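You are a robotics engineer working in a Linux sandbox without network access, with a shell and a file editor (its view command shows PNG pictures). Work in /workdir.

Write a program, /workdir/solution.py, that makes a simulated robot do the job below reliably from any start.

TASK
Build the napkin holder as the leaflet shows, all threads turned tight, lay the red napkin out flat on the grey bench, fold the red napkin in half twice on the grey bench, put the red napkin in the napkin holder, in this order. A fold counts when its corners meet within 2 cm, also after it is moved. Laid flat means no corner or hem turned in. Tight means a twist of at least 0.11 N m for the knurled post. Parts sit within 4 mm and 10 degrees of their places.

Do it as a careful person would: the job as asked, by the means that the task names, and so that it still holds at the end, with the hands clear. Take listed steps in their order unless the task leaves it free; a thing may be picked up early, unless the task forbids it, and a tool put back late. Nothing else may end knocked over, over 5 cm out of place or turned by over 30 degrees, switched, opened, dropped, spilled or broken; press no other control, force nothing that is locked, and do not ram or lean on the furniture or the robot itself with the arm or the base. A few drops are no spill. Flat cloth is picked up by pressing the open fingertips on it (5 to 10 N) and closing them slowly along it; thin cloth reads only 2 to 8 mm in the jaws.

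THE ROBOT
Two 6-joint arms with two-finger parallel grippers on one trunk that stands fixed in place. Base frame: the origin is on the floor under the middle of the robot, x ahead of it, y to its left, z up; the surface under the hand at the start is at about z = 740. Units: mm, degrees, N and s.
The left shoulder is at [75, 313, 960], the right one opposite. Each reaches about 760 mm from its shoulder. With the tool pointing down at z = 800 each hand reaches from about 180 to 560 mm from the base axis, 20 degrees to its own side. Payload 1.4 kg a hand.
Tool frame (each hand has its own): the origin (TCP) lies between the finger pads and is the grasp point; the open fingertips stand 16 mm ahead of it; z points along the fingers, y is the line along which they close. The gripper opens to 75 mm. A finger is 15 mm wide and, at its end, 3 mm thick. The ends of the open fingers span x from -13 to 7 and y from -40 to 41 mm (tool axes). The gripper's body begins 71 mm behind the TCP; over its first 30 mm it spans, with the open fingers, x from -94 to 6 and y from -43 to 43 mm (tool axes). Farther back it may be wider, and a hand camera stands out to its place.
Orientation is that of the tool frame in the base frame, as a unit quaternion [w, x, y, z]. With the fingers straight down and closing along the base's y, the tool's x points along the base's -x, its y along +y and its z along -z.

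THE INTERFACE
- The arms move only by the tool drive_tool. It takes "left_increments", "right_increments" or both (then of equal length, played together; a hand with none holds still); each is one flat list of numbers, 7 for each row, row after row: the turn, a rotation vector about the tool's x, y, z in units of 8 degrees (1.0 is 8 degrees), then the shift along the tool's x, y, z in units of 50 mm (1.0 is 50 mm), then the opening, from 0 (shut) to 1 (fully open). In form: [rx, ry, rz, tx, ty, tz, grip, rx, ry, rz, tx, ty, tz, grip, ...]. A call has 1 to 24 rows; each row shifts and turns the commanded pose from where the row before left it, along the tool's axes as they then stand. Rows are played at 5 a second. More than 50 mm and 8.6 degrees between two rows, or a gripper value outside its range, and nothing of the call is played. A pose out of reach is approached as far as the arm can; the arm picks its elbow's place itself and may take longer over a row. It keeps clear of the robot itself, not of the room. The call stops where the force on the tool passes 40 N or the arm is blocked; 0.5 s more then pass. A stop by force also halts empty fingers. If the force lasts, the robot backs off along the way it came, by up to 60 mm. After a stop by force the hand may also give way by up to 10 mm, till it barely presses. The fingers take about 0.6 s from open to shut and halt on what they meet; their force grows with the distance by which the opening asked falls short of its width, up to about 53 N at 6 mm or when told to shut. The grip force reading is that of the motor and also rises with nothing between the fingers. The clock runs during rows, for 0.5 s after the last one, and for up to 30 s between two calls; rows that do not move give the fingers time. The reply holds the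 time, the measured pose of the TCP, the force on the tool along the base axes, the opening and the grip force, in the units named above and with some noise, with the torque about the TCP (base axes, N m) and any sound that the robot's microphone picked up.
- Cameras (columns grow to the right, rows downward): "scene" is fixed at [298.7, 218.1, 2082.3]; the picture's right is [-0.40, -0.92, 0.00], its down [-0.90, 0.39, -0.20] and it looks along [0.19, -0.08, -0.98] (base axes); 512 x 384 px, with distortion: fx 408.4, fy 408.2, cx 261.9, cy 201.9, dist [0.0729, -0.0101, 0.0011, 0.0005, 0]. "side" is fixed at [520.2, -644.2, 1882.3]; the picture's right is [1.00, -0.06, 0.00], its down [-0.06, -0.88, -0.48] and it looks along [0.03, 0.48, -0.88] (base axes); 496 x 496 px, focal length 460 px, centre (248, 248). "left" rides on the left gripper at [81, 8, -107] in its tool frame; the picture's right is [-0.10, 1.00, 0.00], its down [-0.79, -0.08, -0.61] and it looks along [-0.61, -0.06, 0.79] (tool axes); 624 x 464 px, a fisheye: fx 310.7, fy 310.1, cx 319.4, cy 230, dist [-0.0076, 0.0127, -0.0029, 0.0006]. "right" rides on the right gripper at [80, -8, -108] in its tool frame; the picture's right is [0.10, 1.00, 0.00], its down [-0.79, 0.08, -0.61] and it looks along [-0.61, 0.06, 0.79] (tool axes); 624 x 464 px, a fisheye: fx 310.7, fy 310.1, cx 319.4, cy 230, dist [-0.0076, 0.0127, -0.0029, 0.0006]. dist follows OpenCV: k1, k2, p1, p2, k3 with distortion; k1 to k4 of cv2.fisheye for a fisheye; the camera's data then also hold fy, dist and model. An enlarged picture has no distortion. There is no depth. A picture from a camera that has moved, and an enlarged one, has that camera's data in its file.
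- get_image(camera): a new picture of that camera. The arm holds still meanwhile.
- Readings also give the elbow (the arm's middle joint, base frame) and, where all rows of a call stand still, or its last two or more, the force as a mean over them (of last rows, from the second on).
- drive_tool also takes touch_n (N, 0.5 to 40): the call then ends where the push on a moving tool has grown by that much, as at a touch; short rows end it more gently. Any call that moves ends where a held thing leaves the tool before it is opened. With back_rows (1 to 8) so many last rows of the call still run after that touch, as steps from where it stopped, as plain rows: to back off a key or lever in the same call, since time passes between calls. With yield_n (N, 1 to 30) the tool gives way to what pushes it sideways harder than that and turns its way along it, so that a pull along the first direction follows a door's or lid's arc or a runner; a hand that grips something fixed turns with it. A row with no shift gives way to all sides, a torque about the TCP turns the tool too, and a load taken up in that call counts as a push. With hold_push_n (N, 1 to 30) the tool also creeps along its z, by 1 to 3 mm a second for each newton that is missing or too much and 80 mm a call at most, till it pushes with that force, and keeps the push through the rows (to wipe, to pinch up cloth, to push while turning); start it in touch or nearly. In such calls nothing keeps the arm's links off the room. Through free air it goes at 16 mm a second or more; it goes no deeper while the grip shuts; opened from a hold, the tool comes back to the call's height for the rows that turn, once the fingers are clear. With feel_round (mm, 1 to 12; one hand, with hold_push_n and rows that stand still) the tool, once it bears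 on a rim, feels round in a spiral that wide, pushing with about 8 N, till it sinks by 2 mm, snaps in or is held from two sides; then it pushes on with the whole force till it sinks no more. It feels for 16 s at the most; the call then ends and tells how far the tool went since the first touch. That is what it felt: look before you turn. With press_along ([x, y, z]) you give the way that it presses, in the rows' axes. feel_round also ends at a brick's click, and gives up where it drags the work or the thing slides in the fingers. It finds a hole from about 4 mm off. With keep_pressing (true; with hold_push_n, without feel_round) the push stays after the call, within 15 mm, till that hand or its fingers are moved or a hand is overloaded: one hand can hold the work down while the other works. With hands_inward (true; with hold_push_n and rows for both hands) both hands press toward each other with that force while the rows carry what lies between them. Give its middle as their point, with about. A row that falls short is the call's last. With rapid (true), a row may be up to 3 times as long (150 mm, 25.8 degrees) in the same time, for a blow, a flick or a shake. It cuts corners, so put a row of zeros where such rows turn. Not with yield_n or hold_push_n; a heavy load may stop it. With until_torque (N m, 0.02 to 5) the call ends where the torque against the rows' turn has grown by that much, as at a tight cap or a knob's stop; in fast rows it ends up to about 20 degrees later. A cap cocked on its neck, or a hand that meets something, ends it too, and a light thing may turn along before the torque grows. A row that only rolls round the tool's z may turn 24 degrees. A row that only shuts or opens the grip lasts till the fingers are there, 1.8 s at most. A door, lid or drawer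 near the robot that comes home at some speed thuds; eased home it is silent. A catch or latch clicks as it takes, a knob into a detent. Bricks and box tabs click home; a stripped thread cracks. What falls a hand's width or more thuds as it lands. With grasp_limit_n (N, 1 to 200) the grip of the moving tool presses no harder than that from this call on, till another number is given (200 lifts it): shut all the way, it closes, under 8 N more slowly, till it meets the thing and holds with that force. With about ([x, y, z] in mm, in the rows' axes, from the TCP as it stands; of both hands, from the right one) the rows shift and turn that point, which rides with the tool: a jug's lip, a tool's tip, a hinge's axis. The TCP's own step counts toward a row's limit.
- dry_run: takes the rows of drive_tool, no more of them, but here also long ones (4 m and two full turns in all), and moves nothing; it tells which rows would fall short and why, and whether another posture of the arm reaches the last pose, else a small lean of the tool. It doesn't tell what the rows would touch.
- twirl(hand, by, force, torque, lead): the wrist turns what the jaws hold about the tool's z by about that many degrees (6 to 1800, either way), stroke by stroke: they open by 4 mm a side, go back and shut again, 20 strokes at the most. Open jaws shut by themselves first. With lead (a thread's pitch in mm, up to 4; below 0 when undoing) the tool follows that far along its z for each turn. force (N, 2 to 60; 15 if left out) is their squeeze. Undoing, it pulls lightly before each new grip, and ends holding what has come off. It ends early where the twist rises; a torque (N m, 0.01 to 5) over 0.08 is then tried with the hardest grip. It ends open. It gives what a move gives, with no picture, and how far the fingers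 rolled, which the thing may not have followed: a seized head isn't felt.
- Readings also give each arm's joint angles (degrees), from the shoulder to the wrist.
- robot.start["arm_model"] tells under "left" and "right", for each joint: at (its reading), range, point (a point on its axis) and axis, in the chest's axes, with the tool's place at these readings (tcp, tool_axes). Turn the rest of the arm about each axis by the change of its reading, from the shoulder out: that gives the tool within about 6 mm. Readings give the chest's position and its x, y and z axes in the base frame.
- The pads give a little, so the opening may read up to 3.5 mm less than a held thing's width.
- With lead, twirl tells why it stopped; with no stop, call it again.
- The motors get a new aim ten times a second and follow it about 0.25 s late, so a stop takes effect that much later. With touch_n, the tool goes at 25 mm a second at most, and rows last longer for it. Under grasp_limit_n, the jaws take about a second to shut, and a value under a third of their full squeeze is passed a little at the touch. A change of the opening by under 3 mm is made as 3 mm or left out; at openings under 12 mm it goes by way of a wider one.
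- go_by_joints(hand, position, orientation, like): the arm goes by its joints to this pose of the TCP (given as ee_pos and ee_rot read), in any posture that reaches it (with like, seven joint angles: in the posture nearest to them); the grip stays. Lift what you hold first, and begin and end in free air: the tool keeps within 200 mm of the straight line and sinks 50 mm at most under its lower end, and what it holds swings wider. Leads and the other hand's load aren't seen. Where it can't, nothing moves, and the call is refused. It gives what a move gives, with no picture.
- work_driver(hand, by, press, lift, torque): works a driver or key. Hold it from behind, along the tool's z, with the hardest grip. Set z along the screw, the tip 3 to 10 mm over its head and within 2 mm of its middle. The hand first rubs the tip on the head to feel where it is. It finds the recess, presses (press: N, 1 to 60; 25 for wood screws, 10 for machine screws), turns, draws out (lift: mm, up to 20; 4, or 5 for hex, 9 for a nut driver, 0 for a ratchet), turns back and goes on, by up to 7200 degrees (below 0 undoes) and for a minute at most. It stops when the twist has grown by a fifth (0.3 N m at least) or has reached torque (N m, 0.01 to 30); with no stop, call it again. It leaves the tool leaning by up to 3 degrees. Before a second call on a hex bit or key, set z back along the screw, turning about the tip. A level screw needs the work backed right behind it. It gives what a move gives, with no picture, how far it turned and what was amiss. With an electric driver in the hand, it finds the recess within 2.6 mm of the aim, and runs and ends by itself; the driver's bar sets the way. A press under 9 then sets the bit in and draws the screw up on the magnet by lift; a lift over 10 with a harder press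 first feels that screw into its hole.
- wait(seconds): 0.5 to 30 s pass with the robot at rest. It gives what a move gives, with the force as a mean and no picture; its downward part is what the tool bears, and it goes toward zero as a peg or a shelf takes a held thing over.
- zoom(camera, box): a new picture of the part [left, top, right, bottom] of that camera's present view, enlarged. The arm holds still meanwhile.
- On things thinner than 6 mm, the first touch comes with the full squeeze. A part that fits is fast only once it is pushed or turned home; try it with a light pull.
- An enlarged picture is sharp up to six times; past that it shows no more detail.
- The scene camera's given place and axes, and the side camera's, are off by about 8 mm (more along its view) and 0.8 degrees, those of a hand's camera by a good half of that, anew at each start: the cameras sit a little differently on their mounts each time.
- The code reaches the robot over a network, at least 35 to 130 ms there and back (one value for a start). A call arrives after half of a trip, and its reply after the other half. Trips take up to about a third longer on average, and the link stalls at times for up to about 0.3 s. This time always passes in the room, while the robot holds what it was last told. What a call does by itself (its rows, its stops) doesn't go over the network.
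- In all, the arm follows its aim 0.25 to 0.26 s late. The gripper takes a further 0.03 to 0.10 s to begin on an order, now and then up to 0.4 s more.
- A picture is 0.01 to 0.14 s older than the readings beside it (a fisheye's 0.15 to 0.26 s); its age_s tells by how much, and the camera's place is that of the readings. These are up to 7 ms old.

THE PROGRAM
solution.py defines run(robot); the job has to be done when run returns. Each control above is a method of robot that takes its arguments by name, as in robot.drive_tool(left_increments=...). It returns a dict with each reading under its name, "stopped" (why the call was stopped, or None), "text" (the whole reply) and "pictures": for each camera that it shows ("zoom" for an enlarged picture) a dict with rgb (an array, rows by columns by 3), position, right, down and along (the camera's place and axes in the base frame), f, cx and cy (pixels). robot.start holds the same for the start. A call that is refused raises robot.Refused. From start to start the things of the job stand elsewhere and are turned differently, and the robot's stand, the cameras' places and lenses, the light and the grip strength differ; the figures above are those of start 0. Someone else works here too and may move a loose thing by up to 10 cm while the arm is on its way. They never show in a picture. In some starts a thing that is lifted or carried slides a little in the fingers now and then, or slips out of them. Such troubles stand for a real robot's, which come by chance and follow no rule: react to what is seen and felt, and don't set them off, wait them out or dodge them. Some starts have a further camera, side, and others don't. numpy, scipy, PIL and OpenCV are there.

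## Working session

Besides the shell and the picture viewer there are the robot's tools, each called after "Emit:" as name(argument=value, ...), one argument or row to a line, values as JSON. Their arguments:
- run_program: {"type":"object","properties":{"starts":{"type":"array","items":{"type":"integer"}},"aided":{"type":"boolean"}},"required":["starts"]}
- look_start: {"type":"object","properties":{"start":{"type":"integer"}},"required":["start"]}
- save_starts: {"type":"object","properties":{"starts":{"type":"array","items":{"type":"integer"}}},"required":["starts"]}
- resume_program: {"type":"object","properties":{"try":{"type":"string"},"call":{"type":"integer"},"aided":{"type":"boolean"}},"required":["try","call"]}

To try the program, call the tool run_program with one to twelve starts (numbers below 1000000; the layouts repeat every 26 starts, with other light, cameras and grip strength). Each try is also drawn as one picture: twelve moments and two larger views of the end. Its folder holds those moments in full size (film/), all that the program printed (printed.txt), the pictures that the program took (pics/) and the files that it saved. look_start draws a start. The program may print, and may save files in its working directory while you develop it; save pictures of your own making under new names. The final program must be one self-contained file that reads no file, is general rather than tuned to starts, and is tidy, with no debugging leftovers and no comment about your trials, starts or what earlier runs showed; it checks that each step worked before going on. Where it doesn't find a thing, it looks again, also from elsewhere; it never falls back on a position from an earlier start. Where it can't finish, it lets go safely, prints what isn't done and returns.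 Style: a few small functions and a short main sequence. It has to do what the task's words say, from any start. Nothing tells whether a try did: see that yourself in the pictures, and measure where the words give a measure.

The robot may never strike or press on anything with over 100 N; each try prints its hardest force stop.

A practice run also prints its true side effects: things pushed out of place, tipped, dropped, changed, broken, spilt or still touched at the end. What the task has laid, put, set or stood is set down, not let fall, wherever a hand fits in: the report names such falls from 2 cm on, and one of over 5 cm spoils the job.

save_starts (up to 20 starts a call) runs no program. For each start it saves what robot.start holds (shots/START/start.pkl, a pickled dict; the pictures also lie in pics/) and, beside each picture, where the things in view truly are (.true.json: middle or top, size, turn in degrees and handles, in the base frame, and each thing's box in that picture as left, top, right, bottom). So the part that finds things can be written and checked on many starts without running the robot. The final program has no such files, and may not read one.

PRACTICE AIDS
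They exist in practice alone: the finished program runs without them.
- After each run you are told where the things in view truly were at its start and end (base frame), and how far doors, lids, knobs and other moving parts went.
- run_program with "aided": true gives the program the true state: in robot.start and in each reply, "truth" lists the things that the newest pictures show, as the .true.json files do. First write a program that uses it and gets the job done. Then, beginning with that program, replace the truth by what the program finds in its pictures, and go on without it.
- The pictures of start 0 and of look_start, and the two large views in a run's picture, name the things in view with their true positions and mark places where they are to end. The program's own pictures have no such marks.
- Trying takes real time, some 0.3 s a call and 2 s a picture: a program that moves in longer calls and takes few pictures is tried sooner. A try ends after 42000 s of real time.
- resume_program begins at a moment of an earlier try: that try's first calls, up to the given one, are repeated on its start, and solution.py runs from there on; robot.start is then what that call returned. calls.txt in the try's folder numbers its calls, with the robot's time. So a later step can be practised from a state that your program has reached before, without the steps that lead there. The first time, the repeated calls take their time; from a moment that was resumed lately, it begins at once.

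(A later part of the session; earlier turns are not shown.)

View /workdir/a.png

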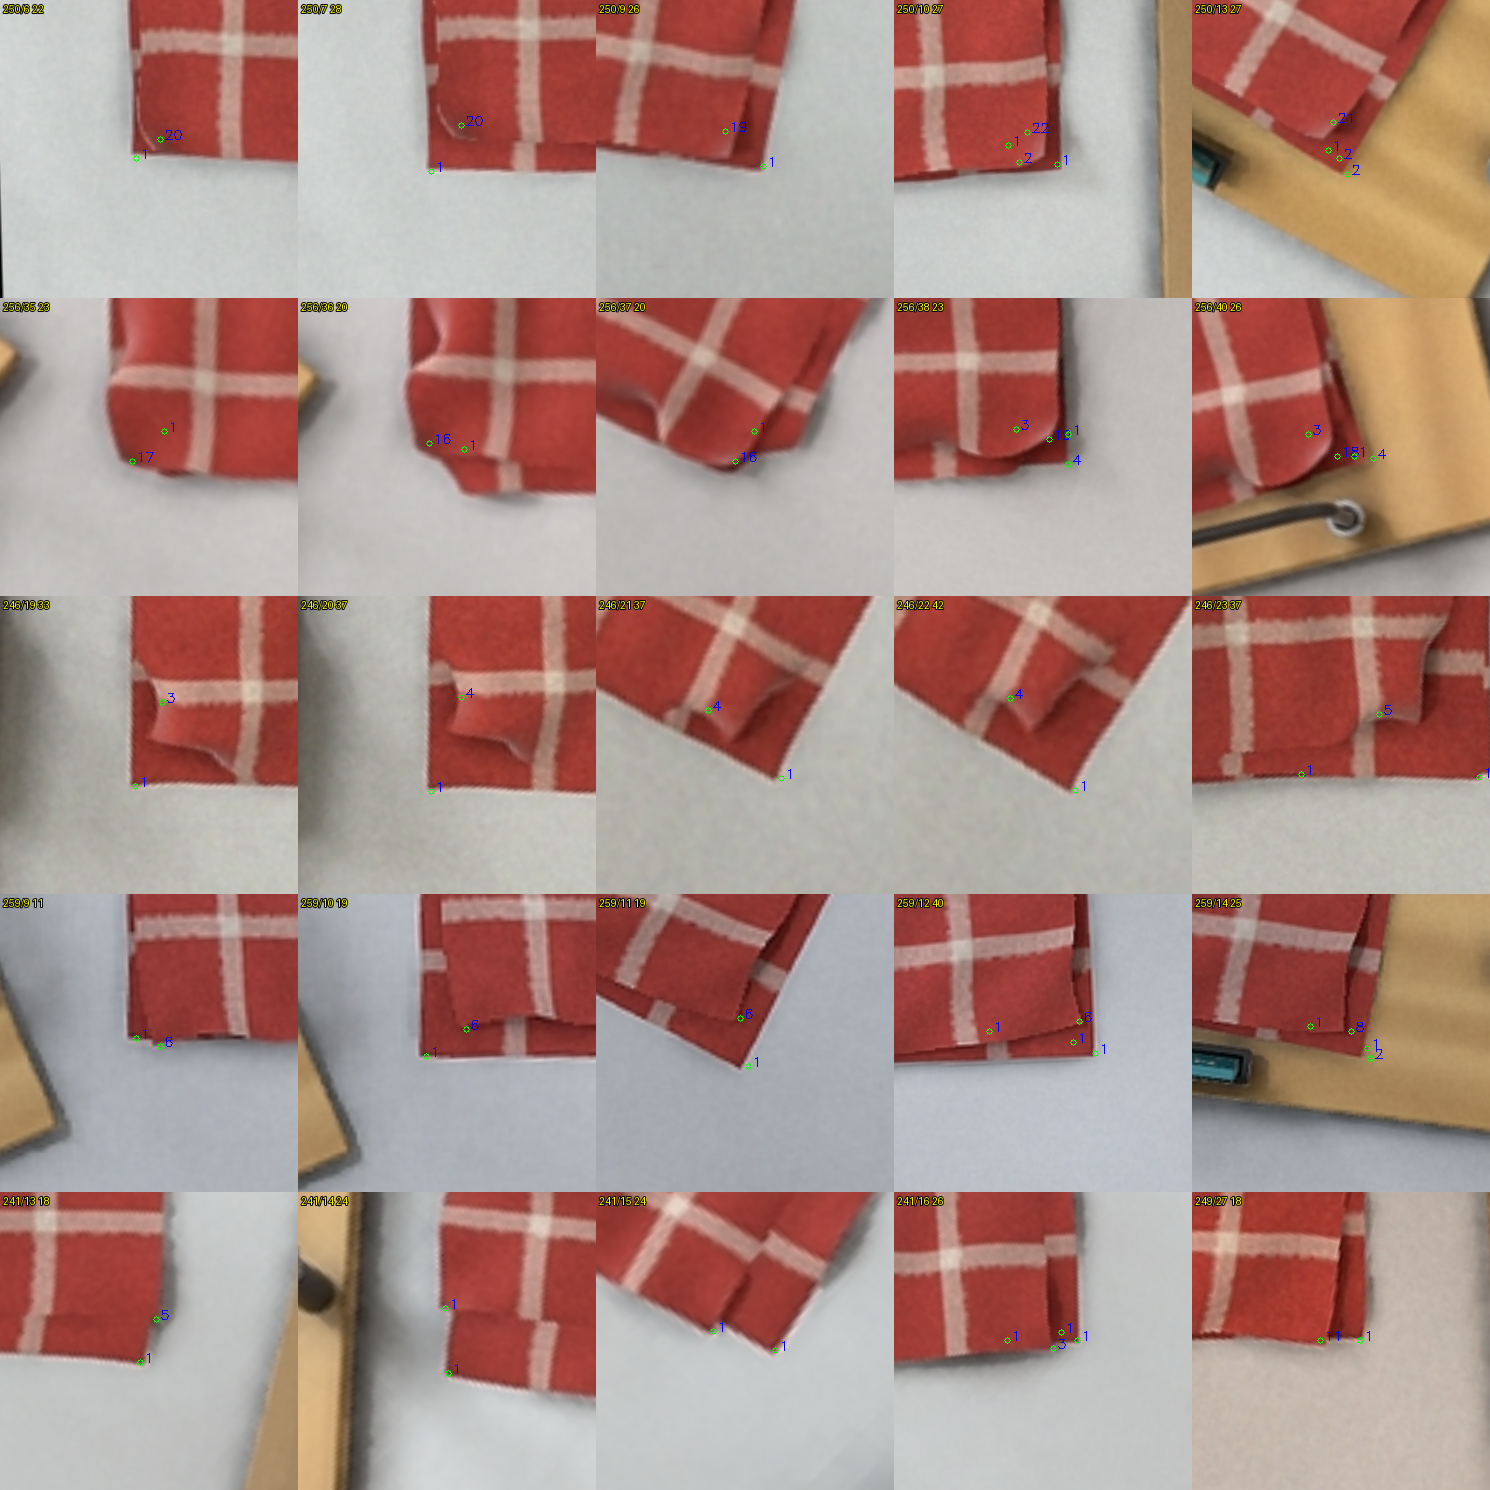

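```bash
cd /workdir/dev; cat > cdata.py <<'E'
from vc import *
from reg import folds_of
import glob,io,contextlib,multiprocessing
cv2.setNumThreads(1)
def one(d):
    run=d.split('/')[-1]; out=[]; last=None
    if not os.path.exists(d+'/story.txt'): return out
    for n,k in re.findall(r'(\d+):\S+ ([eb])-?\d+',open(d+'/story.txt').read()):
        name='n%02d'%int(n); v=kept(run,name)
        if not hasattr(v,'ways') or not v.truth: continue
        tc=np.array(v.truth[0]['own_corners'])+v.off
        if last is not None and np.abs(tc-last).max()<1.5: continue
        last=tc; c=cl(run,name); f=folds_of(v.ways,v.own)
        opened,mid,half=c.side(f.opened)
        with contextlib.redirect_stdout(io.StringIO()):
            if k=='e': e=f.gap(c)
            else:
                try: f.check_first(c); e=0
                except Failed: e=99
        if e>=32: continue
        for way in ([f.inward] if k=='e' else [square_to(opened),-square_to(opened)]):
            way,_,length=c.side(way); corner=mid+half*opened+length*way
            near=tc if k=='e' else tc[np.argsort(-(tc[:,:2]@way))[:2]]
            g=max(norm(a-b) for a,b in itertools.combinations(near,2))
            pts=corner-np.arange(-10,70)[:,None,None]*opened-np.arange(-10,70)[:,None]*way
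            rgb=np.dstack([c.read(c.plan.rgb[...,i],pts) for i in range(3)])
            out.append(dict(run=run,n=int(n),k=k,e=e,g=g,z=near[:,2].max()-v.level+2,rgb=rgb,depth=c.read(c.depth,pts),red=c.read(c.red,pts),miss=norm(c.outline-corner).min(),
               outline=(corner-c.outline)@np.c_[opened,way],
               b=(f.brim(c,opened,(length-25)*square_to(opened)@way),f.brim(c,way,(half-25)*square_to(way)@opened)),tc=np.c_[(corner-near[:,:2])@np.c_[opened,way],near[:,2]]))
    return out
if __name__=='__main__':
    ds=[d for r in (156,159,167,168,170,174) for d in sorted(glob.glob(f'/workdir/runs/{r}_start*'))]
    with multiprocessing.Pool(2) as p: D=sum(p.map(one,ds,1),[])
    pickle.dump(D,open('/workdir/cache/corners.pk','wb')); print(len(D),sum(d['k']=='b' for d in D),sum(d['g']>20.5 for d in D))
E
time ../py cdata.py; cat > cshow.py <<'E'
from util import *
D=pickle.load(open('/workdir/cache/corners.pk','rb'))
def shade(d):
    rgb,red,ins=d['rgb'],d['red'],d['depth']>3
    lo,hi=np.percentile(red[ins],(10,50)); a,b=np.median(rgb[ins&(red<lo)],0),np.median(rgb[ins&(red>hi)],0)
    s=rgb[...,0]-rgb[...,1]*(a[0]-b[0])/(a[1]-b[1]); return s/np.median(s[ins])
if __name__=='__main__':
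    S=sorted([d for d in D if d['g']>20.5 and d['k']=='b'],key=lambda d:(d['run'],d['n']))[:36]+[d for d in D if d['g']<16 and d['k']=='b'][::11][:18]
    ims=[cv2.resize(np.uint8(np.hstack([d['rgb'],np.dstack([np.clip(128+(shade(d)-1)*500,0,255)*(d['depth']>1)]*3)])),None,fx=1.6,fy=1.6,interpolation=cv2.INTER_CUBIC) for d in S]
    mont(ims,'/workdir/a.png',6,1,[f"{d['run'][9:]}/{d['n']} g{d['g']:.0f} z{d['z']:.0f} m{d['miss']:.0f} b{d['b'][0]:.0f},{d['b'][1]:.0f}" for d in S])
E
../py cshow.py
```

```text
482 332 55
real	0m31.142s
user	0m56.821s
sys	0m2.147s
```

View /workdir/a.png

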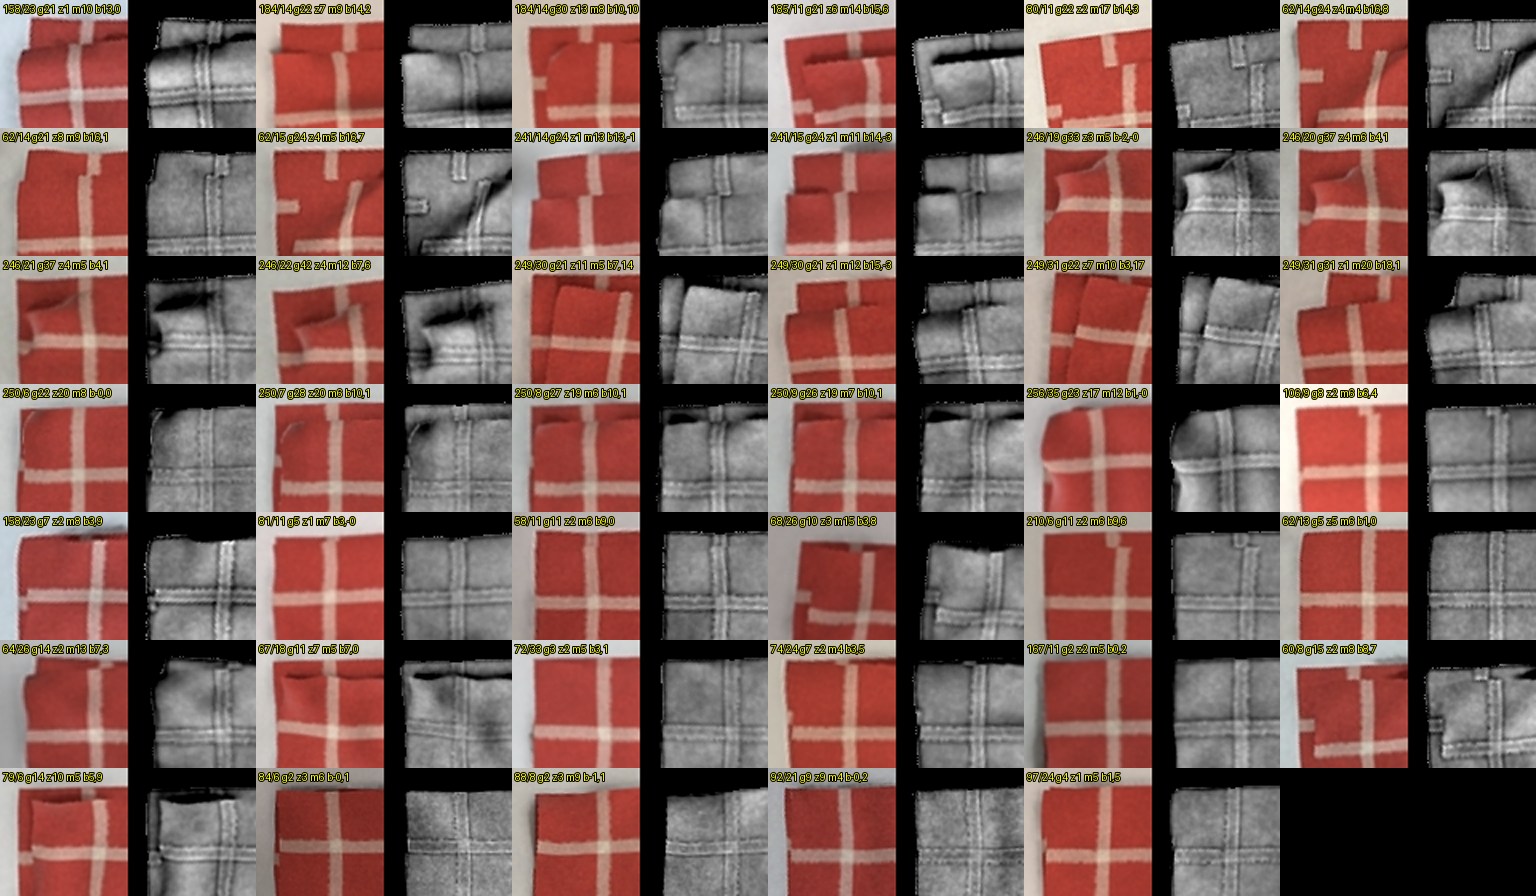

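```bash
cd /workdir/dev; cat > cfeat.py <<'E'
from cshow import *
def blur(im,ins,s): return cv2.GaussianBlur(np.float32(im*ins),(0,0),s)/(cv2.GaussianBlur(np.float32(ins),(0,0),s)+1e-6)
def feats(d):
    ins=d['depth']>2.5; s=shade(d); W=np.s_[:56,:56]
    sm=blur(s,ins,2); r=np.where(ins,sm,np.nan)
    import warnings; warnings.simplefilter('ignore')
    for _ in range(2): r=r-np.nanmedian(r,0); r=r-np.nanmedian(r,1)[:,None]
    f1=100*np.nanmax(np.abs(r[W])); f1b=100*np.sqrt(np.nanmean(r[W]**2))
    gy,gx=np.gradient(blur(s,ins,2.5)); f2=1000*np.sqrt((np.minimum(np.abs(gx),np.abs(gy))[W][ins[W]]**2).mean())
    gy,gx=np.gradient(cv2.GaussianBlur(d['red']/np.median(d['red'][ins]),(0,0),1.2)); f3=(np.minimum(np.abs(gx),np.abs(gy))[:62,:62]**2).sum()/(gx**2+gy**2)[:62,:62].sum()*100
    f5=100*np.ptp(np.percentile(blur(s,ins,4)[W][d['depth'][W]>5],(1,99)))
    return f1,f1b,f2,f3,np.hypot(*d['b']),d['miss'],f5
if __name__=='__main__':
  np.set_printoptions(precision=1,suppress=True,linewidth=200)
  for d in D: d['f']=np.array(feats(d))
  for k in 'be':
    S=[d for d in D if d['k']==k and d['e']<20]
    G=np.array([d['f'] for d in S if d['g']<18]); print(k,len(G)); print(np.percentile(G,(50,80,90,95,98),0))
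    for d in S:
        if d['g']>20.5: print(d['run'][:3],d['run'][9:],d['n'],'g%.0f z%.0f e%.0f'%(d['g'],d['z'],d['e']),d['f'])
  S=sorted([d for d in D if d['k']=='e' and d['e']<20],key=lambda d:-d['g'])[:24]+sorted([d for d in D if d['g']<18 and d['k']=='b'],key=lambda d:-d['f'][2])[:18]
  ims=[cv2.resize(np.uint8(np.hstack([d['rgb'],np.dstack([np.clip(128+(shade(d)-1)*500,0,255)*(d['depth']>1)]*3)])),None,fx=1.6,fy=1.6,interpolation=cv2.INTER_CUBIC) for d in S]
  mont(ims,'/workdir/a.png',6,1,[f"{d['k']} {d['run'][9:]}/{d['n']} g{d['g']:.0f} z{d['z']:.0f} f{d['f'][2]:.1f} b{d['b'][0]:.0f},{d['b'][1]:.0f}" for d in S])
E
../py cfeat.py
```

```text
b 287
[[ 9.3  2.2  2.9  4.7  6.7  6.2 12. ]
 [16.9  3.7  3.9  5.5  9.8  8.1 19. ]
 [22.1  4.7  4.6  6.  11.3  9.5 24.7]
 [31.2  6.4  5.3  6.5 12.5 10.3 29.3]
 [34.6  7.3  6.1  6.9 13.3 12.8 35.6]]
159 158 23 g21 z1 e0 [14.7  3.7  4.8  7.2 12.9  9.6 29.6]
159 184 14 g22 z7 e0 [18.7  3.8  3.8  4.3 13.9  9.1 16.1]
159 184 14 g30 z13 e0 [15.6  3.5  3.6  6.  14.1  7.8 12.9]
159 185 11 g21 z6 e0 [27.4  6.7  5.5  5.2 16.  14.3 25.5]
159 80 11 g22 z2 e0 [ 4.2  1.2  1.7  4.3 14.1 16.9  5.6]
168 62 14 g24 z4 e0 [16.5  3.7  4.   5.5 17.6  4.4 15.5]
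168 62 14 g21 z8 e0 [ 6.8  1.5  2.5  4.9 16.3  9.4  8.1]
168 62 15 g24 z4 e0 [15.8  3.6  4.5  6.2 17.5  5.4 15.8]
174 241 14 g24 z1 e0 [14.2  3.5  3.7  5.3 13.5 12.8 12.7]
174 241 15 g24 z1 e0 [13.6  4.3  4.4  5.1 14.5 10.6 15.8]
174 246 19 g33 z3 e0 [21.7  6.1  5.6  6.3  1.6  5.5 24.8]
174 246 20 g37 z4 e0 [18.9  6.2  5.4  5.5  3.7  5.6 26.6]
174 246 21 g37 z4 e0 [21.   8.   6.   6.3  3.6  5.4 32.6]
174 246 22 g42 z4 e0 [20.5  8.9  5.6  5.8  9.3 12.4 32. ]
174 249 30 g21 z11 e0 [28.6  5.6  5.1  4.2 15.8  4.9 25.1]
174 249 30 g21 z1 e0 [13.8  4.2  4.8  6.  15.3 11.9 19.6]
174 249 31 g22 z7 e0 [14.8  4.3  5.4  5.4 17.4  9.7 14.5]
174 249 31 g31 z1 e0 [17.2  4.4  4.6  5.8 18.4 20.4 20.7]
174 250 6 g22 z20 e0 [19.7  4.1  4.1  5.   0.4  7.7 20.1]
174 250 7 g28 z20 e0 [15.8  4.   4.2  5.3 10.5  5.7 19.7]
174 250 8 g27 z19 e0 [14.5  3.8  4.   4.4 10.1  5.6 25.9]
174 250 9 g26 z19 e0 [13.7  4.3  4.5  4.3  9.9  7.5 26.3]
174 256 35 g23 z17 e0 [30.6  7.2  4.6  8.4  0.9 12.4 21.8]
e 105
[[13.1  2.8  3.2  4.6  6.3  4.4 15. ]
 [22.9  4.3  4.3  5.2  8.9  5.5 21.5]
 [25.3  5.5  4.8  5.5 10.6  6.1 29.1]
 [33.4  6.8  5.5  5.9 11.3  6.6 38.9]
 [41.1  9.   6.   6.1 11.9  6.8 50.9]]
159 133 32 g23 z8 e16 [ 6.9  2.6  3.   5.3  4.8  6.8 10. ]
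159 133 34 g26 z7 e13 [ 8.3  2.9  3.   4.9  4.8  5.8 15.5]
159 55 11 g23 z3 e17 [22.3  5.2  4.3  5.6 12.3  3.3 17.3]
167 57 11 g41 z14 e19 [25.4  3.3  3.9  6.6  5.5  8.1 10.8]
167 61 34 g21 z6 e17 [ 8.3  3.5  2.6  4.9 10.4  3.9 12. ]
168 72 14 g47 z8 e16 [4.3 1.2 1.8 3.3 9.5 7.  8.1]
174 241 16 g26 z3 e16 [21.6  5.5  3.3  5.3  4.   6.9 24.4]
174 250 10 g27 z22 e16 [18.3  3.9  5.   5.1  5.1  6.9 17.1]
174 250 13 g27 z21 e14 [18.7  4.7  5.   5.4  9.8  3.3 25. ]
174 250 14 g30 z24 e12 [19.6  3.8  4.8  5.2  7.   4.2 19.7]
174 250 15 g33 z24 e20 [10.8  3.4  3.8  5.1 13.5  5.1 14.2]
174 256 38 g23 z19 e16 [35.6  8.9  9.9  5.9  6.3  6.9 31. ]
174 256 40 g26 z18 e10 [37.3  7.9  9.6  5.5  6.8  4.5 33.2]
174 259 12 g40 z6 e17 [39.2  7.1  5.9  5.2  8.6  2.9 26.2]
174 259 14 g25 z8 e13 [20.6  4.8  4.2  5.  10.1  2.9 22.6]
```

View /workdir/a.png

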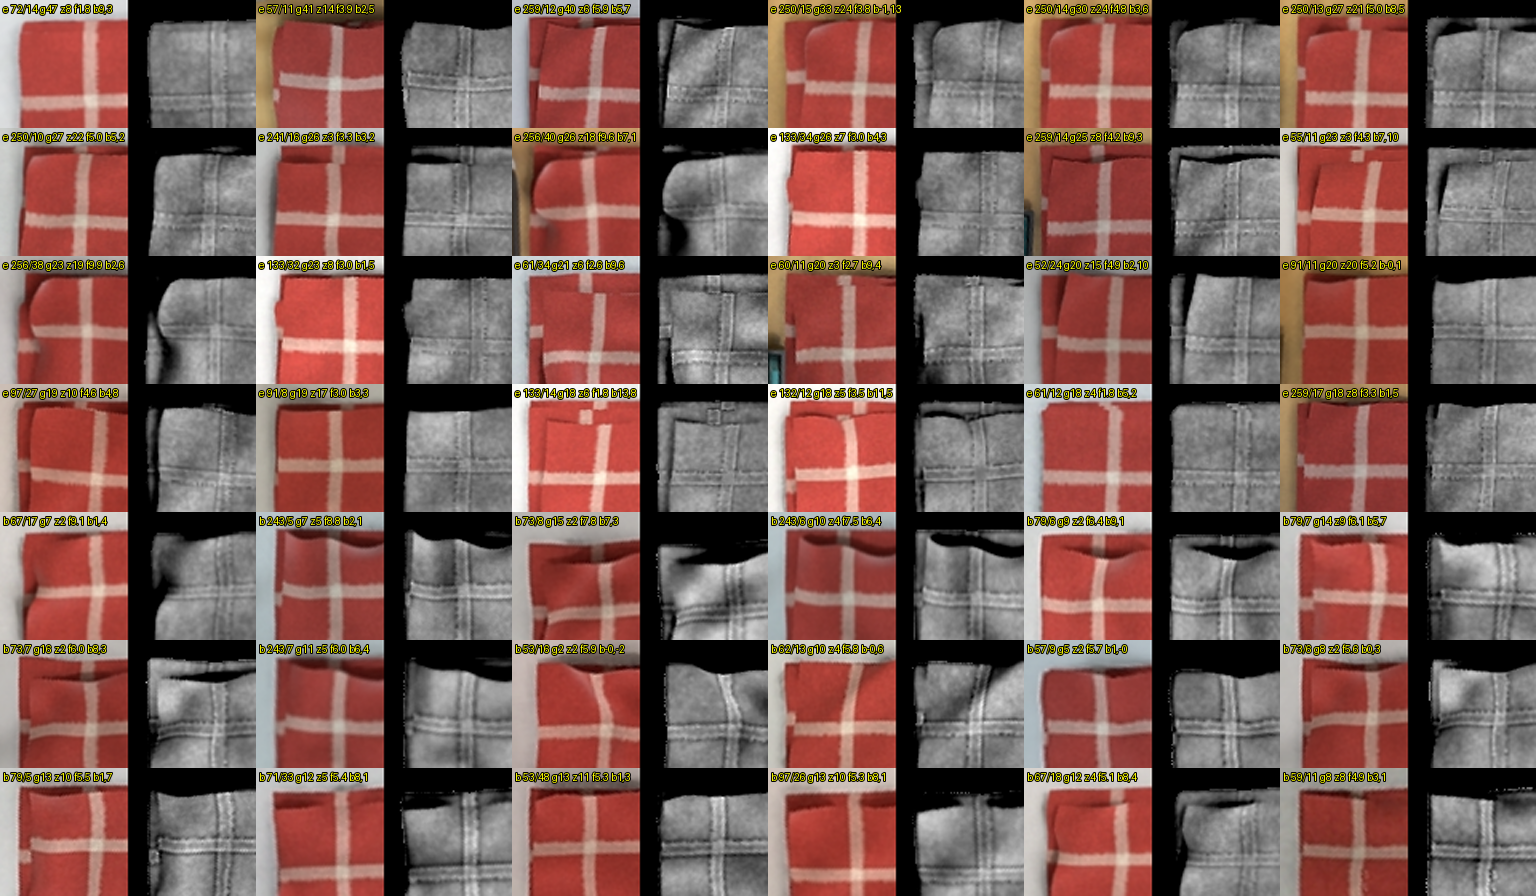

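```bash
cd /workdir/dev; cat > cscan.py <<'E'
from cfeat import *
import collections
np.set_printoptions(precision=2,suppress=True,linewidth=200)
S=[d for d in D if d['e']<20 and (d['k']=='e' or np.hypot(*d['b'])<13.9)]
for d in S: d['s']=shade(d); d['r']=d['rgb'][...,0]/np.median(d['rgb'][...,0][d['depth']>3])
bad=np.array([d['g']>19.5 for d in S]); good=np.array([d['g']<17.5 for d in S]); E=np.array([d['k']=='e' for d in S])
cnt=collections.Counter((d['run'],d['k']) for d,b in zip(S,bad) if b); w=np.array([1/max(1,cnt[d['run'],d['k']]) for d in S])
res=[]
for dep,sig in itertools.product((1.5,3),(1.5,2.5,3.5)):
    G=[np.gradient(blur(d['s'],d['depth']>dep,sig)) for d in S]
    for win,name in itertools.product((34,42,50,58),('min','pos','sum','posmin')):
        f=[]
        for d,(gy,gx) in zip(S,G):
            ins=d['depth'][:win,:win]>dep; a,b=gx[:win,:win][ins],gy[:win,:win][ins]; m=np.minimum(a*a,b*b)
            f.append({'min':m,'pos':np.maximum(a*b,0),'sum':a*b,'posmin':m*(a*b>0)}[name].mean())
        f=np.array(f); auc=[np.average([(f[good&K]<x).mean() for x in f[bad&K]],weights=w[bad&K]) for K in (~E,E)]
        hit=[np.average(f[bad&K]>np.percentile(f[good&K],p),weights=w[bad&K]) for K,p in ((~E,95),(E,85))]
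        res.append((sum(auc),dep,sig,win,name,np.array(auc),np.array(hit)))
res.sort(key=lambda r:-r[0])
for r in res[:10]+[r for r in res if r[1:5]==(3,2.5,58,'min')]: print(*r[1:])
print(len(cnt))
E
../py cscan.py; cd ..; grep -h "stopped\]" runs/174_start256/log.txt | cut -c1-140; grep -n -B6 "stopped\].* 8[0-9]" runs/174_start256/log.txt | cut -c1-160 | tail -9
```

```text
1.5 1.5 42 min [0.89 0.64] [0.42 0.33]
1.5 1.5 58 min [0.87 0.67] [0.43 0.35]
1.5 1.5 50 min [0.89 0.64] [0.43 0.35]
1.5 1.5 42 posmin [0.88 0.65] [0.5  0.35]
3 1.5 42 min [0.87 0.65] [0.27 0.44]
3 1.5 58 min [0.84 0.67] [0.38 0.4 ]
3 1.5 50 min [0.88 0.63] [0.38 0.48]
1.5 1.5 42 pos [0.88 0.62] [0.43 0.4 ]
1.5 2.5 58 min [0.87 0.63] [0.35 0.35]
3 2.5 58 min [0.85 0.65] [0.38 0.33]
3 2.5 58 min [0.85 0.65] [0.38 0.33]
19
   [206 stopped] stopped in row 7 (right hand): the torque grew by the amount asked; the commanded pose is now the measured one
   [324 stopped] stopped in row 9 (right hand): the torque grew by the amount asked; the commanded pose is now the measured one
   [737 stopped] stopped in row 7 (left hand): the held thing left the tool; the commanded pose is now the measured one
   [755 stopped] stopped in row 5 (left hand): the held thing left the tool; the commanded pose is now the measured one
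   [1027 stopped] stopped in row 4 (left hand): the force on the tool passed its limit at 50 N (the readings are from after the stop); the c
   [1028 stopped] stopped in row 3 (left hand): the force on the tool passed its limit at 87 N (the readings are from after the stop); the c
   [1537 stopped] stopped in row 4 (left hand): the force on the tool passed its limit at 40 N (the readings are from after the stop); the c
   [1538 stopped] stopped in row 3 (right hand): the force on the tool passed its limit at 40 N (the readings are from after the stop); the 
461-STORY STOW
462-ST from  13  16 x 190  192  184  176 y  89   86   86   86 z -1   0  10  -1 19 [318. 131. 742.] [ 336. -176.  828.]
463-   seen left [ 5 -2] 0.8969976 0.8945615310077519
464-   seen right [7 7] 0.91713417 0.867431640625
465-   floors [(array([-2.2,  0.4, -0.1]), array([-4.,  0.,  5.])), (array([-0.2,  0.1,  2.2]), array([-3., -2.,  8.]))]
466-   [1027 stopped] stopped in row 4 (left hand): the force on the tool passed its limit at 50 N (the readings are from after the stop); the commanded pose is
467:   [1028 stopped] stopped in row 3 (left hand): the force on the tool passed its limit at 87 N (the readings are from after the stop); the commanded pose is
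```

```bash
cd /workdir; sed -n '/^def let_go/,/^class Slide/p' src/h_handling.py | head -220; sed -n '/^class Scoop/,$p' src/h_handling.py | head -90; cd dev; ../py tr.py 174_start256 1020 1033 | cut -c1-170
```

```text
def let_go(rig, openings, height):
    rig.drive({hand: [(backed(hand.aim, by), width) for by, width in ((6, hand.opening), (6, opening), (6, opening), (height, opening))]
               for hand, opening in openings.items()})
class Scoop(Drape):
    """Take a folded napkin by its last fold: the lower finger skims the bench and gets under the fold as the jaws shut."""

    berth = 1.0
    bite = ((-8, 30), (-2, 26), (4, 20), (8, 14), (10, 0), (10, 0), (10, 0))  # the lower fingertip's way from the fold, and the opening

    def __init__(self, room, pinches, end, pull, roll):
        super().__init__(room, [[pinch] for pinch in pinches], -pinches[0].closing, end, pull)
        self.roll = roll

    def take(self, cloth):
        rig, paths, shifts = self.room.rig, self.paths(0, 1), dict.fromkeys(self.grips, np.zeros(3))

        def tool(hand, ahead, opening, rise):
            return moved(paths[hand][0], self.start[:3, :3] @ (ahead * X + turn(Y, -self.roll)[:3, 0] * max(opening, 3) / 2 + rise * Z) + shifts[hand])

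        hovers = lambda: {hand: tool(hand, *self.bite[0], 10) for hand in paths}
        sweep(rig, {hand: [hover] for hand, hover in hovers().items()}, 20)
        rig.settle(hovers(), 2.0, 1)
        shifts = {hand: seen_shift(hand, cloth, self.grips[hand][1], shifts[hand]) for hand in paths}
        rig.settle(hovers(), 1.3, 3)
        lags = {hand: at(hand.aim) - at(hover) for hand, hover in hovers().items()}
        rig.drive({hand: [(hand.pushing(moved(tool(hand, *self.bite[0], rise), lags[hand]), -force * Z, FINGERTIPS), hand.opening)
                          for rise, force in ((6, 0), (3, 0), (1, 1), (0, 3), (0, 4))] for hand in paths})
        watch_pinch(rig, 'before')
        floors = {hand: np.clip((carry(hand.pose, FINGERTIPS) - carry(tool(hand, *self.bite[0], 0), FINGERTIPS))[2], -4, 9) for hand in paths}
        print("   floors", [(carry(hand.pose, FINGERTIPS) - carry(tool(hand, *self.bite[0], 0), FINGERTIPS), hand.force.round()) for hand in paths])
        push = 2 * self.start[:3, 0] - 4 * Z
        rows = {hand: [(hand.pushing(moved(tool(hand, *step, floors[hand]), lags[hand]), push, FINGERTIPS), step[1]) for step in self.bite] for hand in paths}
        stop = rig.drive(rows)
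        if stop:
            rig.drive({hand: rows[hand][-4:] for hand in paths})
        wait_for_squeeze(rig, paths)
        print("   scooped", stop and stop[:60], [hand.width for hand in paths], [(carry(hand.pose, FINGERTIPS) - carry(tool(hand, *self.bite[-1], floors[hand]), FINGERTIPS), hand.force.round()) for hand in paths])
        watch_pinch(rig, 'shut')
        self.shifts, bites = shifts, {hand: [moved(hand.pose, 4 * Z)] for hand in paths}
        if self.held():
            self.through(1, 2, 25)
        if not self.held():
            sweep(rig, bites, 15)
        return shifts if self.held() else {}


class Slide(Carry):
    """Press a fingertip of each hand on the napkin at two spots, and move these on the bench: both by a motion, or apart till they are `widest`."""

    parting = 0

    def __init__(self, room, spots, motion=np.eye(4), widest=0.0):
        along = unit(spots[1] - spots[0])
        pinches = [[Pinch(spot, turn(Z, by)[:2, :2] @ along, opening=0, press=6) for by in range(0, 180, 30)] for spot in spots]
        super().__init__(room, pinches, square_to(along), widest)
        shares = np.linspace(0, 1, 2 + int(apart(self.start, motion @ self.start)[1] / 5))
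        self.stops = np.array([blend(self.start, motion @ self.start, share) for share in shares])

    def play(self, cloth):
        rig, paths = self.room.rig, self.paths(0)
        self.approach(cloth, dict.fromkeys(paths, 0))
        for width in np.arange(self.widest, self.span, -8)[::-1]:
            self.width = width
            paths = {hand: [*paths[hand], *path] for hand, path in self.paths(-1).items()}
        sweep(rig, {hand: [moved(path[0], 6 * Z)] for hand, path in paths.items()}, 20)
        rig.settle({hand: moved(path[0], 6 * Z) for hand, path in paths.items()}, 2.0, 1)

        def pressed(hand, index, by, share=1.0):
            return hand.pushing(moved(paths[hand][index], by), -share * self.grips[hand][1].press * Z, FINGERTIPS), 0

        steps = [(0, 3 * Z, 0), (0, 0, 0), (0, 0, 0.3), (0, 0, 0.7), *((i, 0) for i in range(len(paths[rig.left])))]
        if not rig.drive({hand: [pressed(hand, *step) for step in steps] for hand in paths}):
            lags = {hand: np.clip(carry(path[-1], FINGERTIPS) - carry(hand.pose, FINGERTIPS), -18, 18) * [1, 1, 0] for hand, path in paths.items()}
            print("   lags", [lag.round() for lag in lags.values()])
            rig.drive({hand: [pressed(hand, -1, share * lag) for share in (0.5, 1)] for hand, lag in lags.items()})
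        sweep(rig, {hand: [moved(hand.pose, rise * Z) for rise in (0, 10, 50)] for hand in paths}, 20)


class Iron(Carry):
    """Flatten a corner that has curled up: one finger pins the cloth while the other opens over the curl. A small arch then bends it the other way."""

    # For a small curl: the jaws' way out toward the corner, their rise, press and opening, and the tilt that lifts the outer finger.
    strokes = ([(0, 0, force, 0, 8) for force in (0, 4, 8)] + [(width / 2, width / 14, 8, width, 8) for width in (12, 18, 23, 27, 27)]
               + [(13.5, 1, 8, 27, 4)] + [(13.5, 0, 12, width, 0) for width in (27, 27, 22, 17, 13, 13, 13, 17, 22, 27, 31, 31)])

    def __init__(self, room, cloth, tip):
        inward = unit(tip.ways.sum(0))
        self.scale = np.clip(0.4 + norm(cloth.outline - tip.place).min() / 19, 1, 2)
        self.parting = 32 * self.scale
        super().__init__(room, [[Pinch(tip.place + 34 * self.scale * inward, inward, opening=self.parting)]], inward)
        self.stops = np.array([self.start, self.start @ shift(-14 * self.scale)])

    def play(self, cloth):
1020 drive [1] | [322.  213.  762.6] w30.1 g0 F[-0.  1.  1.] | [324.6  51.1 763.2] w29.7 g0 F[1. 1. 0.]  
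1023 drive [1] | [324.  210.7 760. ] w30.1 g0 F[ 1.  1. -6.] | [328.7  52.9 759.4] w29.7 g0 F[-2. -2.  1.]  
1024 drive [1] | [327.2 210.  761.2] w30.1 g0 F[-2.  1.  0.] | [330.6  57.5 760.3] w29.7 g0 F[-2. -3.  0.]  
1025 drive [5] | [324.4 210.7 751.4] w30.1 g0 F[-4.  0.  5.] | [330.2  56.3 752.1] w29.4 g0 F[-3. -2.  8.]  
1027 drive [7] | [324.1 211.9 749.6] w20.3 g0 F[-1. -1.  1.] | [331.7  56.8 750.9] w14.0 g0 F[ 0.  1. -0.] STOP 
1028 drive [4] | [324.7 211.6 747.1] w9.4 g0 F[ 1. -1.  3.] | [340.4  60.1 748.9] w2.1 g60 F[ 1. -0. -1.] STOP 
1029 wait [] | [324.7 211.8 747.1] w9.4 g0 F[ 0. -1.  1.] | [340.4  60.1 748.7] w2.1 g60 F[ 0. -0.  0.]  
1030 wait [] | [324.7 211.8 747.1] w9.4 g0 F[ 0. -1.  1.] | [340.4  60.1 748.7] w2.1 g60 F[0. 0. 0.]  
1031 wait [] | [324.7 211.8 747.1] w9.4 g0 F[ 0. -1.  1.] | [340.4  60.1 748.7] w2.1 g60 F[0. 0. 1.]  
1032 wait [] | [324.7 211.8 747.1] w9.4 g0 F[ 0. -0.  1.] | [340.4  60.1 748.7] w2.1 g60 F[0. 0. 0.]  
1033 wait [] | [324.7 211.8 747.1] w9.4 g0 F[ 0. -1.  1.] | [340.4  60.1 748.6] w2.1 g60 F[0. 0. 1.]  
```

```bash
cd /workdir; ./py - <<'E'
import re,glob
n=0
for f in sorted(glob.glob('runs/1[67]?_start*/log.txt')):
    t=open(f).read()
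    for m in re.finditer(r'   floors.*\n((?:   \[\d+ .*\n)*)   scooped .*? (\[[\d., ]+\])',t):
        n+=1
        if 'stopped' in m[1]: print(f[5:-8],re.findall(r'row (\d).*?(\d+ N|left the)',m[1]),m[2])
    for m in re.finditer(r'limit at (\d+) N',t):
        if int(m[1])>=55: print('   HARD',f[5:-8],m[1],re.findall(r'STORY (.*)',t[:m.start()])[-1:],t[:m.start()].split('\n')[-2][:50])
print(n)
from sub import sub
sub('g_cloth.py','''    def margin(self, way, aside=0.0):''','''    def wrinkles(self, corner, ways):
        """How strong the slanting shadows are at a corner of the rectangle. Flat layers cast none, but one that is curled or tucked in does."""
        points = corner - np.dstack(np.mgrid[-10:70, -10:70]) @ np.array(ways)
        inside, red = np.float32(self.read(self.depth, points) > 3), self.read(self.red, points)
        colours = np.dstack([self.read(self.plan.rgb[..., channel], points) for channel in (0, 1)])
        ranked = colours[inside > 0][red[inside > 0].argsort()]
        shade = colours @ square_to(np.median(ranked[:len(ranked) // 10], 0) - np.median(ranked[len(ranked) // 2:], 0))
        shade = ndimage.gaussian_filter(shade * inside, 1.5) / (ndimage.gaussian_filter(inside, 1.5) + 1e-6) / np.median(shade[inside > 0])
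        return 1000 * np.sqrt(np.average(np.square(np.gradient(shade)).min(0)[:50, :50], weights=inside[:50, :50] + 1e-9))

    def margin(self, way, aside=0.0):''')
E
python3 build.py; cd dev; cat > cchk.py <<'E'
from cshow import *
import types
np.set_printoptions(precision=1,suppress=True,linewidth=200)
for d in D:
    c=types.SimpleNamespace(read=lambda im,p:np.float32(im),depth=d['depth'],red=d['red'],plan=types.SimpleNamespace(rgb=d['rgb'])); d['w']=Cloth.wrinkles(c,np.zeros(2),np.eye(2))
for k in 'be':
    S=[d for d in D if d['k']==k and d['e']<20]
    print(k,np.percentile([d['w'] for d in S if d['g']<18],(50,70,80,85,90,95,98)))
    print(' '.join(f"{d['run'][9:]}/{d['n']}:g{d['g']:.0f},w{d['w']:.1f}" for d in S if d['g']>19.5 and (k=='e' or np.hypot(*d['b'])<13.9)))
    print('good',' '.join(f"{d['run'][9:]}/{d['n']}:{d['w']:.1f}" for d in S if d['g']<18 and d['w']>7.2))
E
../py cchk.py
```

```text
167_start53 [('5', '40 N')] [2.0, 0.0]
167_start53 [('5', '40 N')] [2.3, 0.0]
167_start53 [('6', '52 N')] [2.0, 0.0]
167_start53 [('3', '40 N')] [0.0, 0.0]
167_start53 [('4', '41 N')] [0.0, 0.0]
167_start53 [('4', '40 N')] [2.3, 2.3]
167_start57 [('5', '40 N')] [3.0, 2.6]
167_start58 [('4', '44 N'), ('3', '50 N')] [2.3, 2.1]
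167_start59 [('3', '40 N')] [2.0, 2.4]
167_start61 [('3', '40 N')] [2.2, 2.5]
167_start61 [('5', '40 N'), ('3', '40 N')] [2.4, 2.2]
167_start71 [('4', '40 N')] [2.0, 2.3]
167_start77 [('3', '40 N')] [1.9, 2.2]
168_start210 [('5', '67 N'), ('2', '40 N')] [14.2, 2.5]
   HARD 168_start210 67 ['STOW']    floors [(array([-2.1, -0.7,  0.9]), array([-5.,
168_start62 [('3', '40 N')] [1.8, 3.1]
168_start67 [('4', '40 N')] [1.9, 2.2]
168_start67 [('6', '40 N')] [2.4, 2.4]
   HARD 168_start72 62 ['r*']    [1426 stopped] stopped in row 5 (right hand): t
168_start73 [('4', '40 N')] [2.2, 2.2]
168_start74 [('4', '57 N')] [2.0, 2.4]
   HARD 168_start74 57 ['STOW']    floors [(array([-1.2,  1. ,  0.8]), array([-7.,
168_start75 [('2', '40 N')] [1.8, 2.1]
170_start167 [('3', '40 N')] [2.6, 6.0]
170_start60 [('5', '40 N')] [2.4, 2.4]
170_start69 [('5', '40 N')] [2.2, 1.7]
170_start84 [('4', '40 N')] [0.0, 0.0]
170_start84 [('5', '40 N')] [0.0, 0.0]
170_start88 [('4', '40 N')] [2.4, 2.4]
170_start92 [('4', '48 N')] [2.3, 2.1]
170_start92 [('4', '40 N')] [2.3, 2.1]
   HARD 170_start92 59 ['[a post slipped out of the le]']    press 32 [ 0.2  2.7 -1.2 -0.4 -0.3 -0.1] [ 4.2 
170_start97 [('3', '40 N'), ('2', '48 N')] [3.9, 2.3]
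170_start97 [('5', '52 N'), ('2', '49 N')] [6.9, 2.3]
170_start97 [('5', '40 N')] [0.0, 2.1]
   HARD 170_start97 55 ['F'] ST from 369 526 x 183 -188 -181  187 y-186 -182  1
   HARD 171_start105 96 ['[a rail does not snap in]']    press 14 [ 3.7 -3.6 -2.2  0.5 -1.6 -0.3] [-3.3 
174_start234 [('5', '52 N')] [2.0, 2.6]
174_start241 [('5', '45 N'), ('2', '48 N')] [11.0, 2.4]
174_start243 [('4', '46 N')] [3.8, 2.2]
174_start249 [('5', '40 N')] [1.7, 2.3]
174_start250 [('4', '40 N')] [2.5, 1.8]
174_start255 [('5', '40 N'), ('3', '54 N')] [1.8, 2.1]
174_start255 [('4', '40 N')] [1.8, 2.2]
174_start255 [('5', '40 N')] [2.0, 2.7]
174_start256 [('4', '50 N'), ('3', '87 N')] [9.4, 2.1]
174_start256 [('4', '40 N'), ('3', '40 N')] [1.8, 2.1]
   HARD 174_start256 87 ['STOW']    [1027 stopped] stopped in row 4 (left hand): th
174_start259 [('4', '50 N'), ('3', '50 N')] [1.8, 3.6]
174_start259 [('5', '40 N'), ('2', '40 N')] [2.9, 2.3]
126
b [3.6 4.4 4.9 5.5 6.  6.8 8.3]
158/23:g21,w7.1 184/14:g22,w5.2 241/14:g20,w3.3 241/14:g24,w4.8 241/15:g20,w4.1 246/19:g33,w7.8 246/20:g37,w7.4 246/21:g37,w8.5 246/22:g42,w7.5 249/28:g20,w6.5 250/6:g22,w5.3 250/7:g28,w6.0 250/8:g27,w6.0 250/9:g26,w6.4 256/35:g23,w5.1 256/36:g20,w7.3 256/37:g20,w8.5
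good 53/16:8.4 67/17:9.4 73/7:7.3 73/8:9.2 79/6:8.9 79/7:8.2 243/5:11.1 243/6:9.9
e [4.  4.9 5.8 6.  6.6 7.8 8.5]
133/32:g23,w3.5 133/34:g26,w3.7 55/11:g23,w6.6 52/24:g20,w7.8 57/11:g41,w2.8 61/34:g21,w3.9 72/14:g47,w2.5 60/11:g20,w3.8 91/11:g20,w7.2 241/16:g26,w4.7 250/10:g27,w7.0 250/13:g27,w8.0 250/14:g30,w6.7 250/15:g33,w5.1 256/38:g23,w14.8 256/40:g26,w14.1 259/12:g40,w8.2 259/14:g25,w6.2
good 77/19:7.9 73/9:8.8 75/23:8.4 84/13:8.2 84/14:8.6 84/18:7.5 97/29:9.5
```

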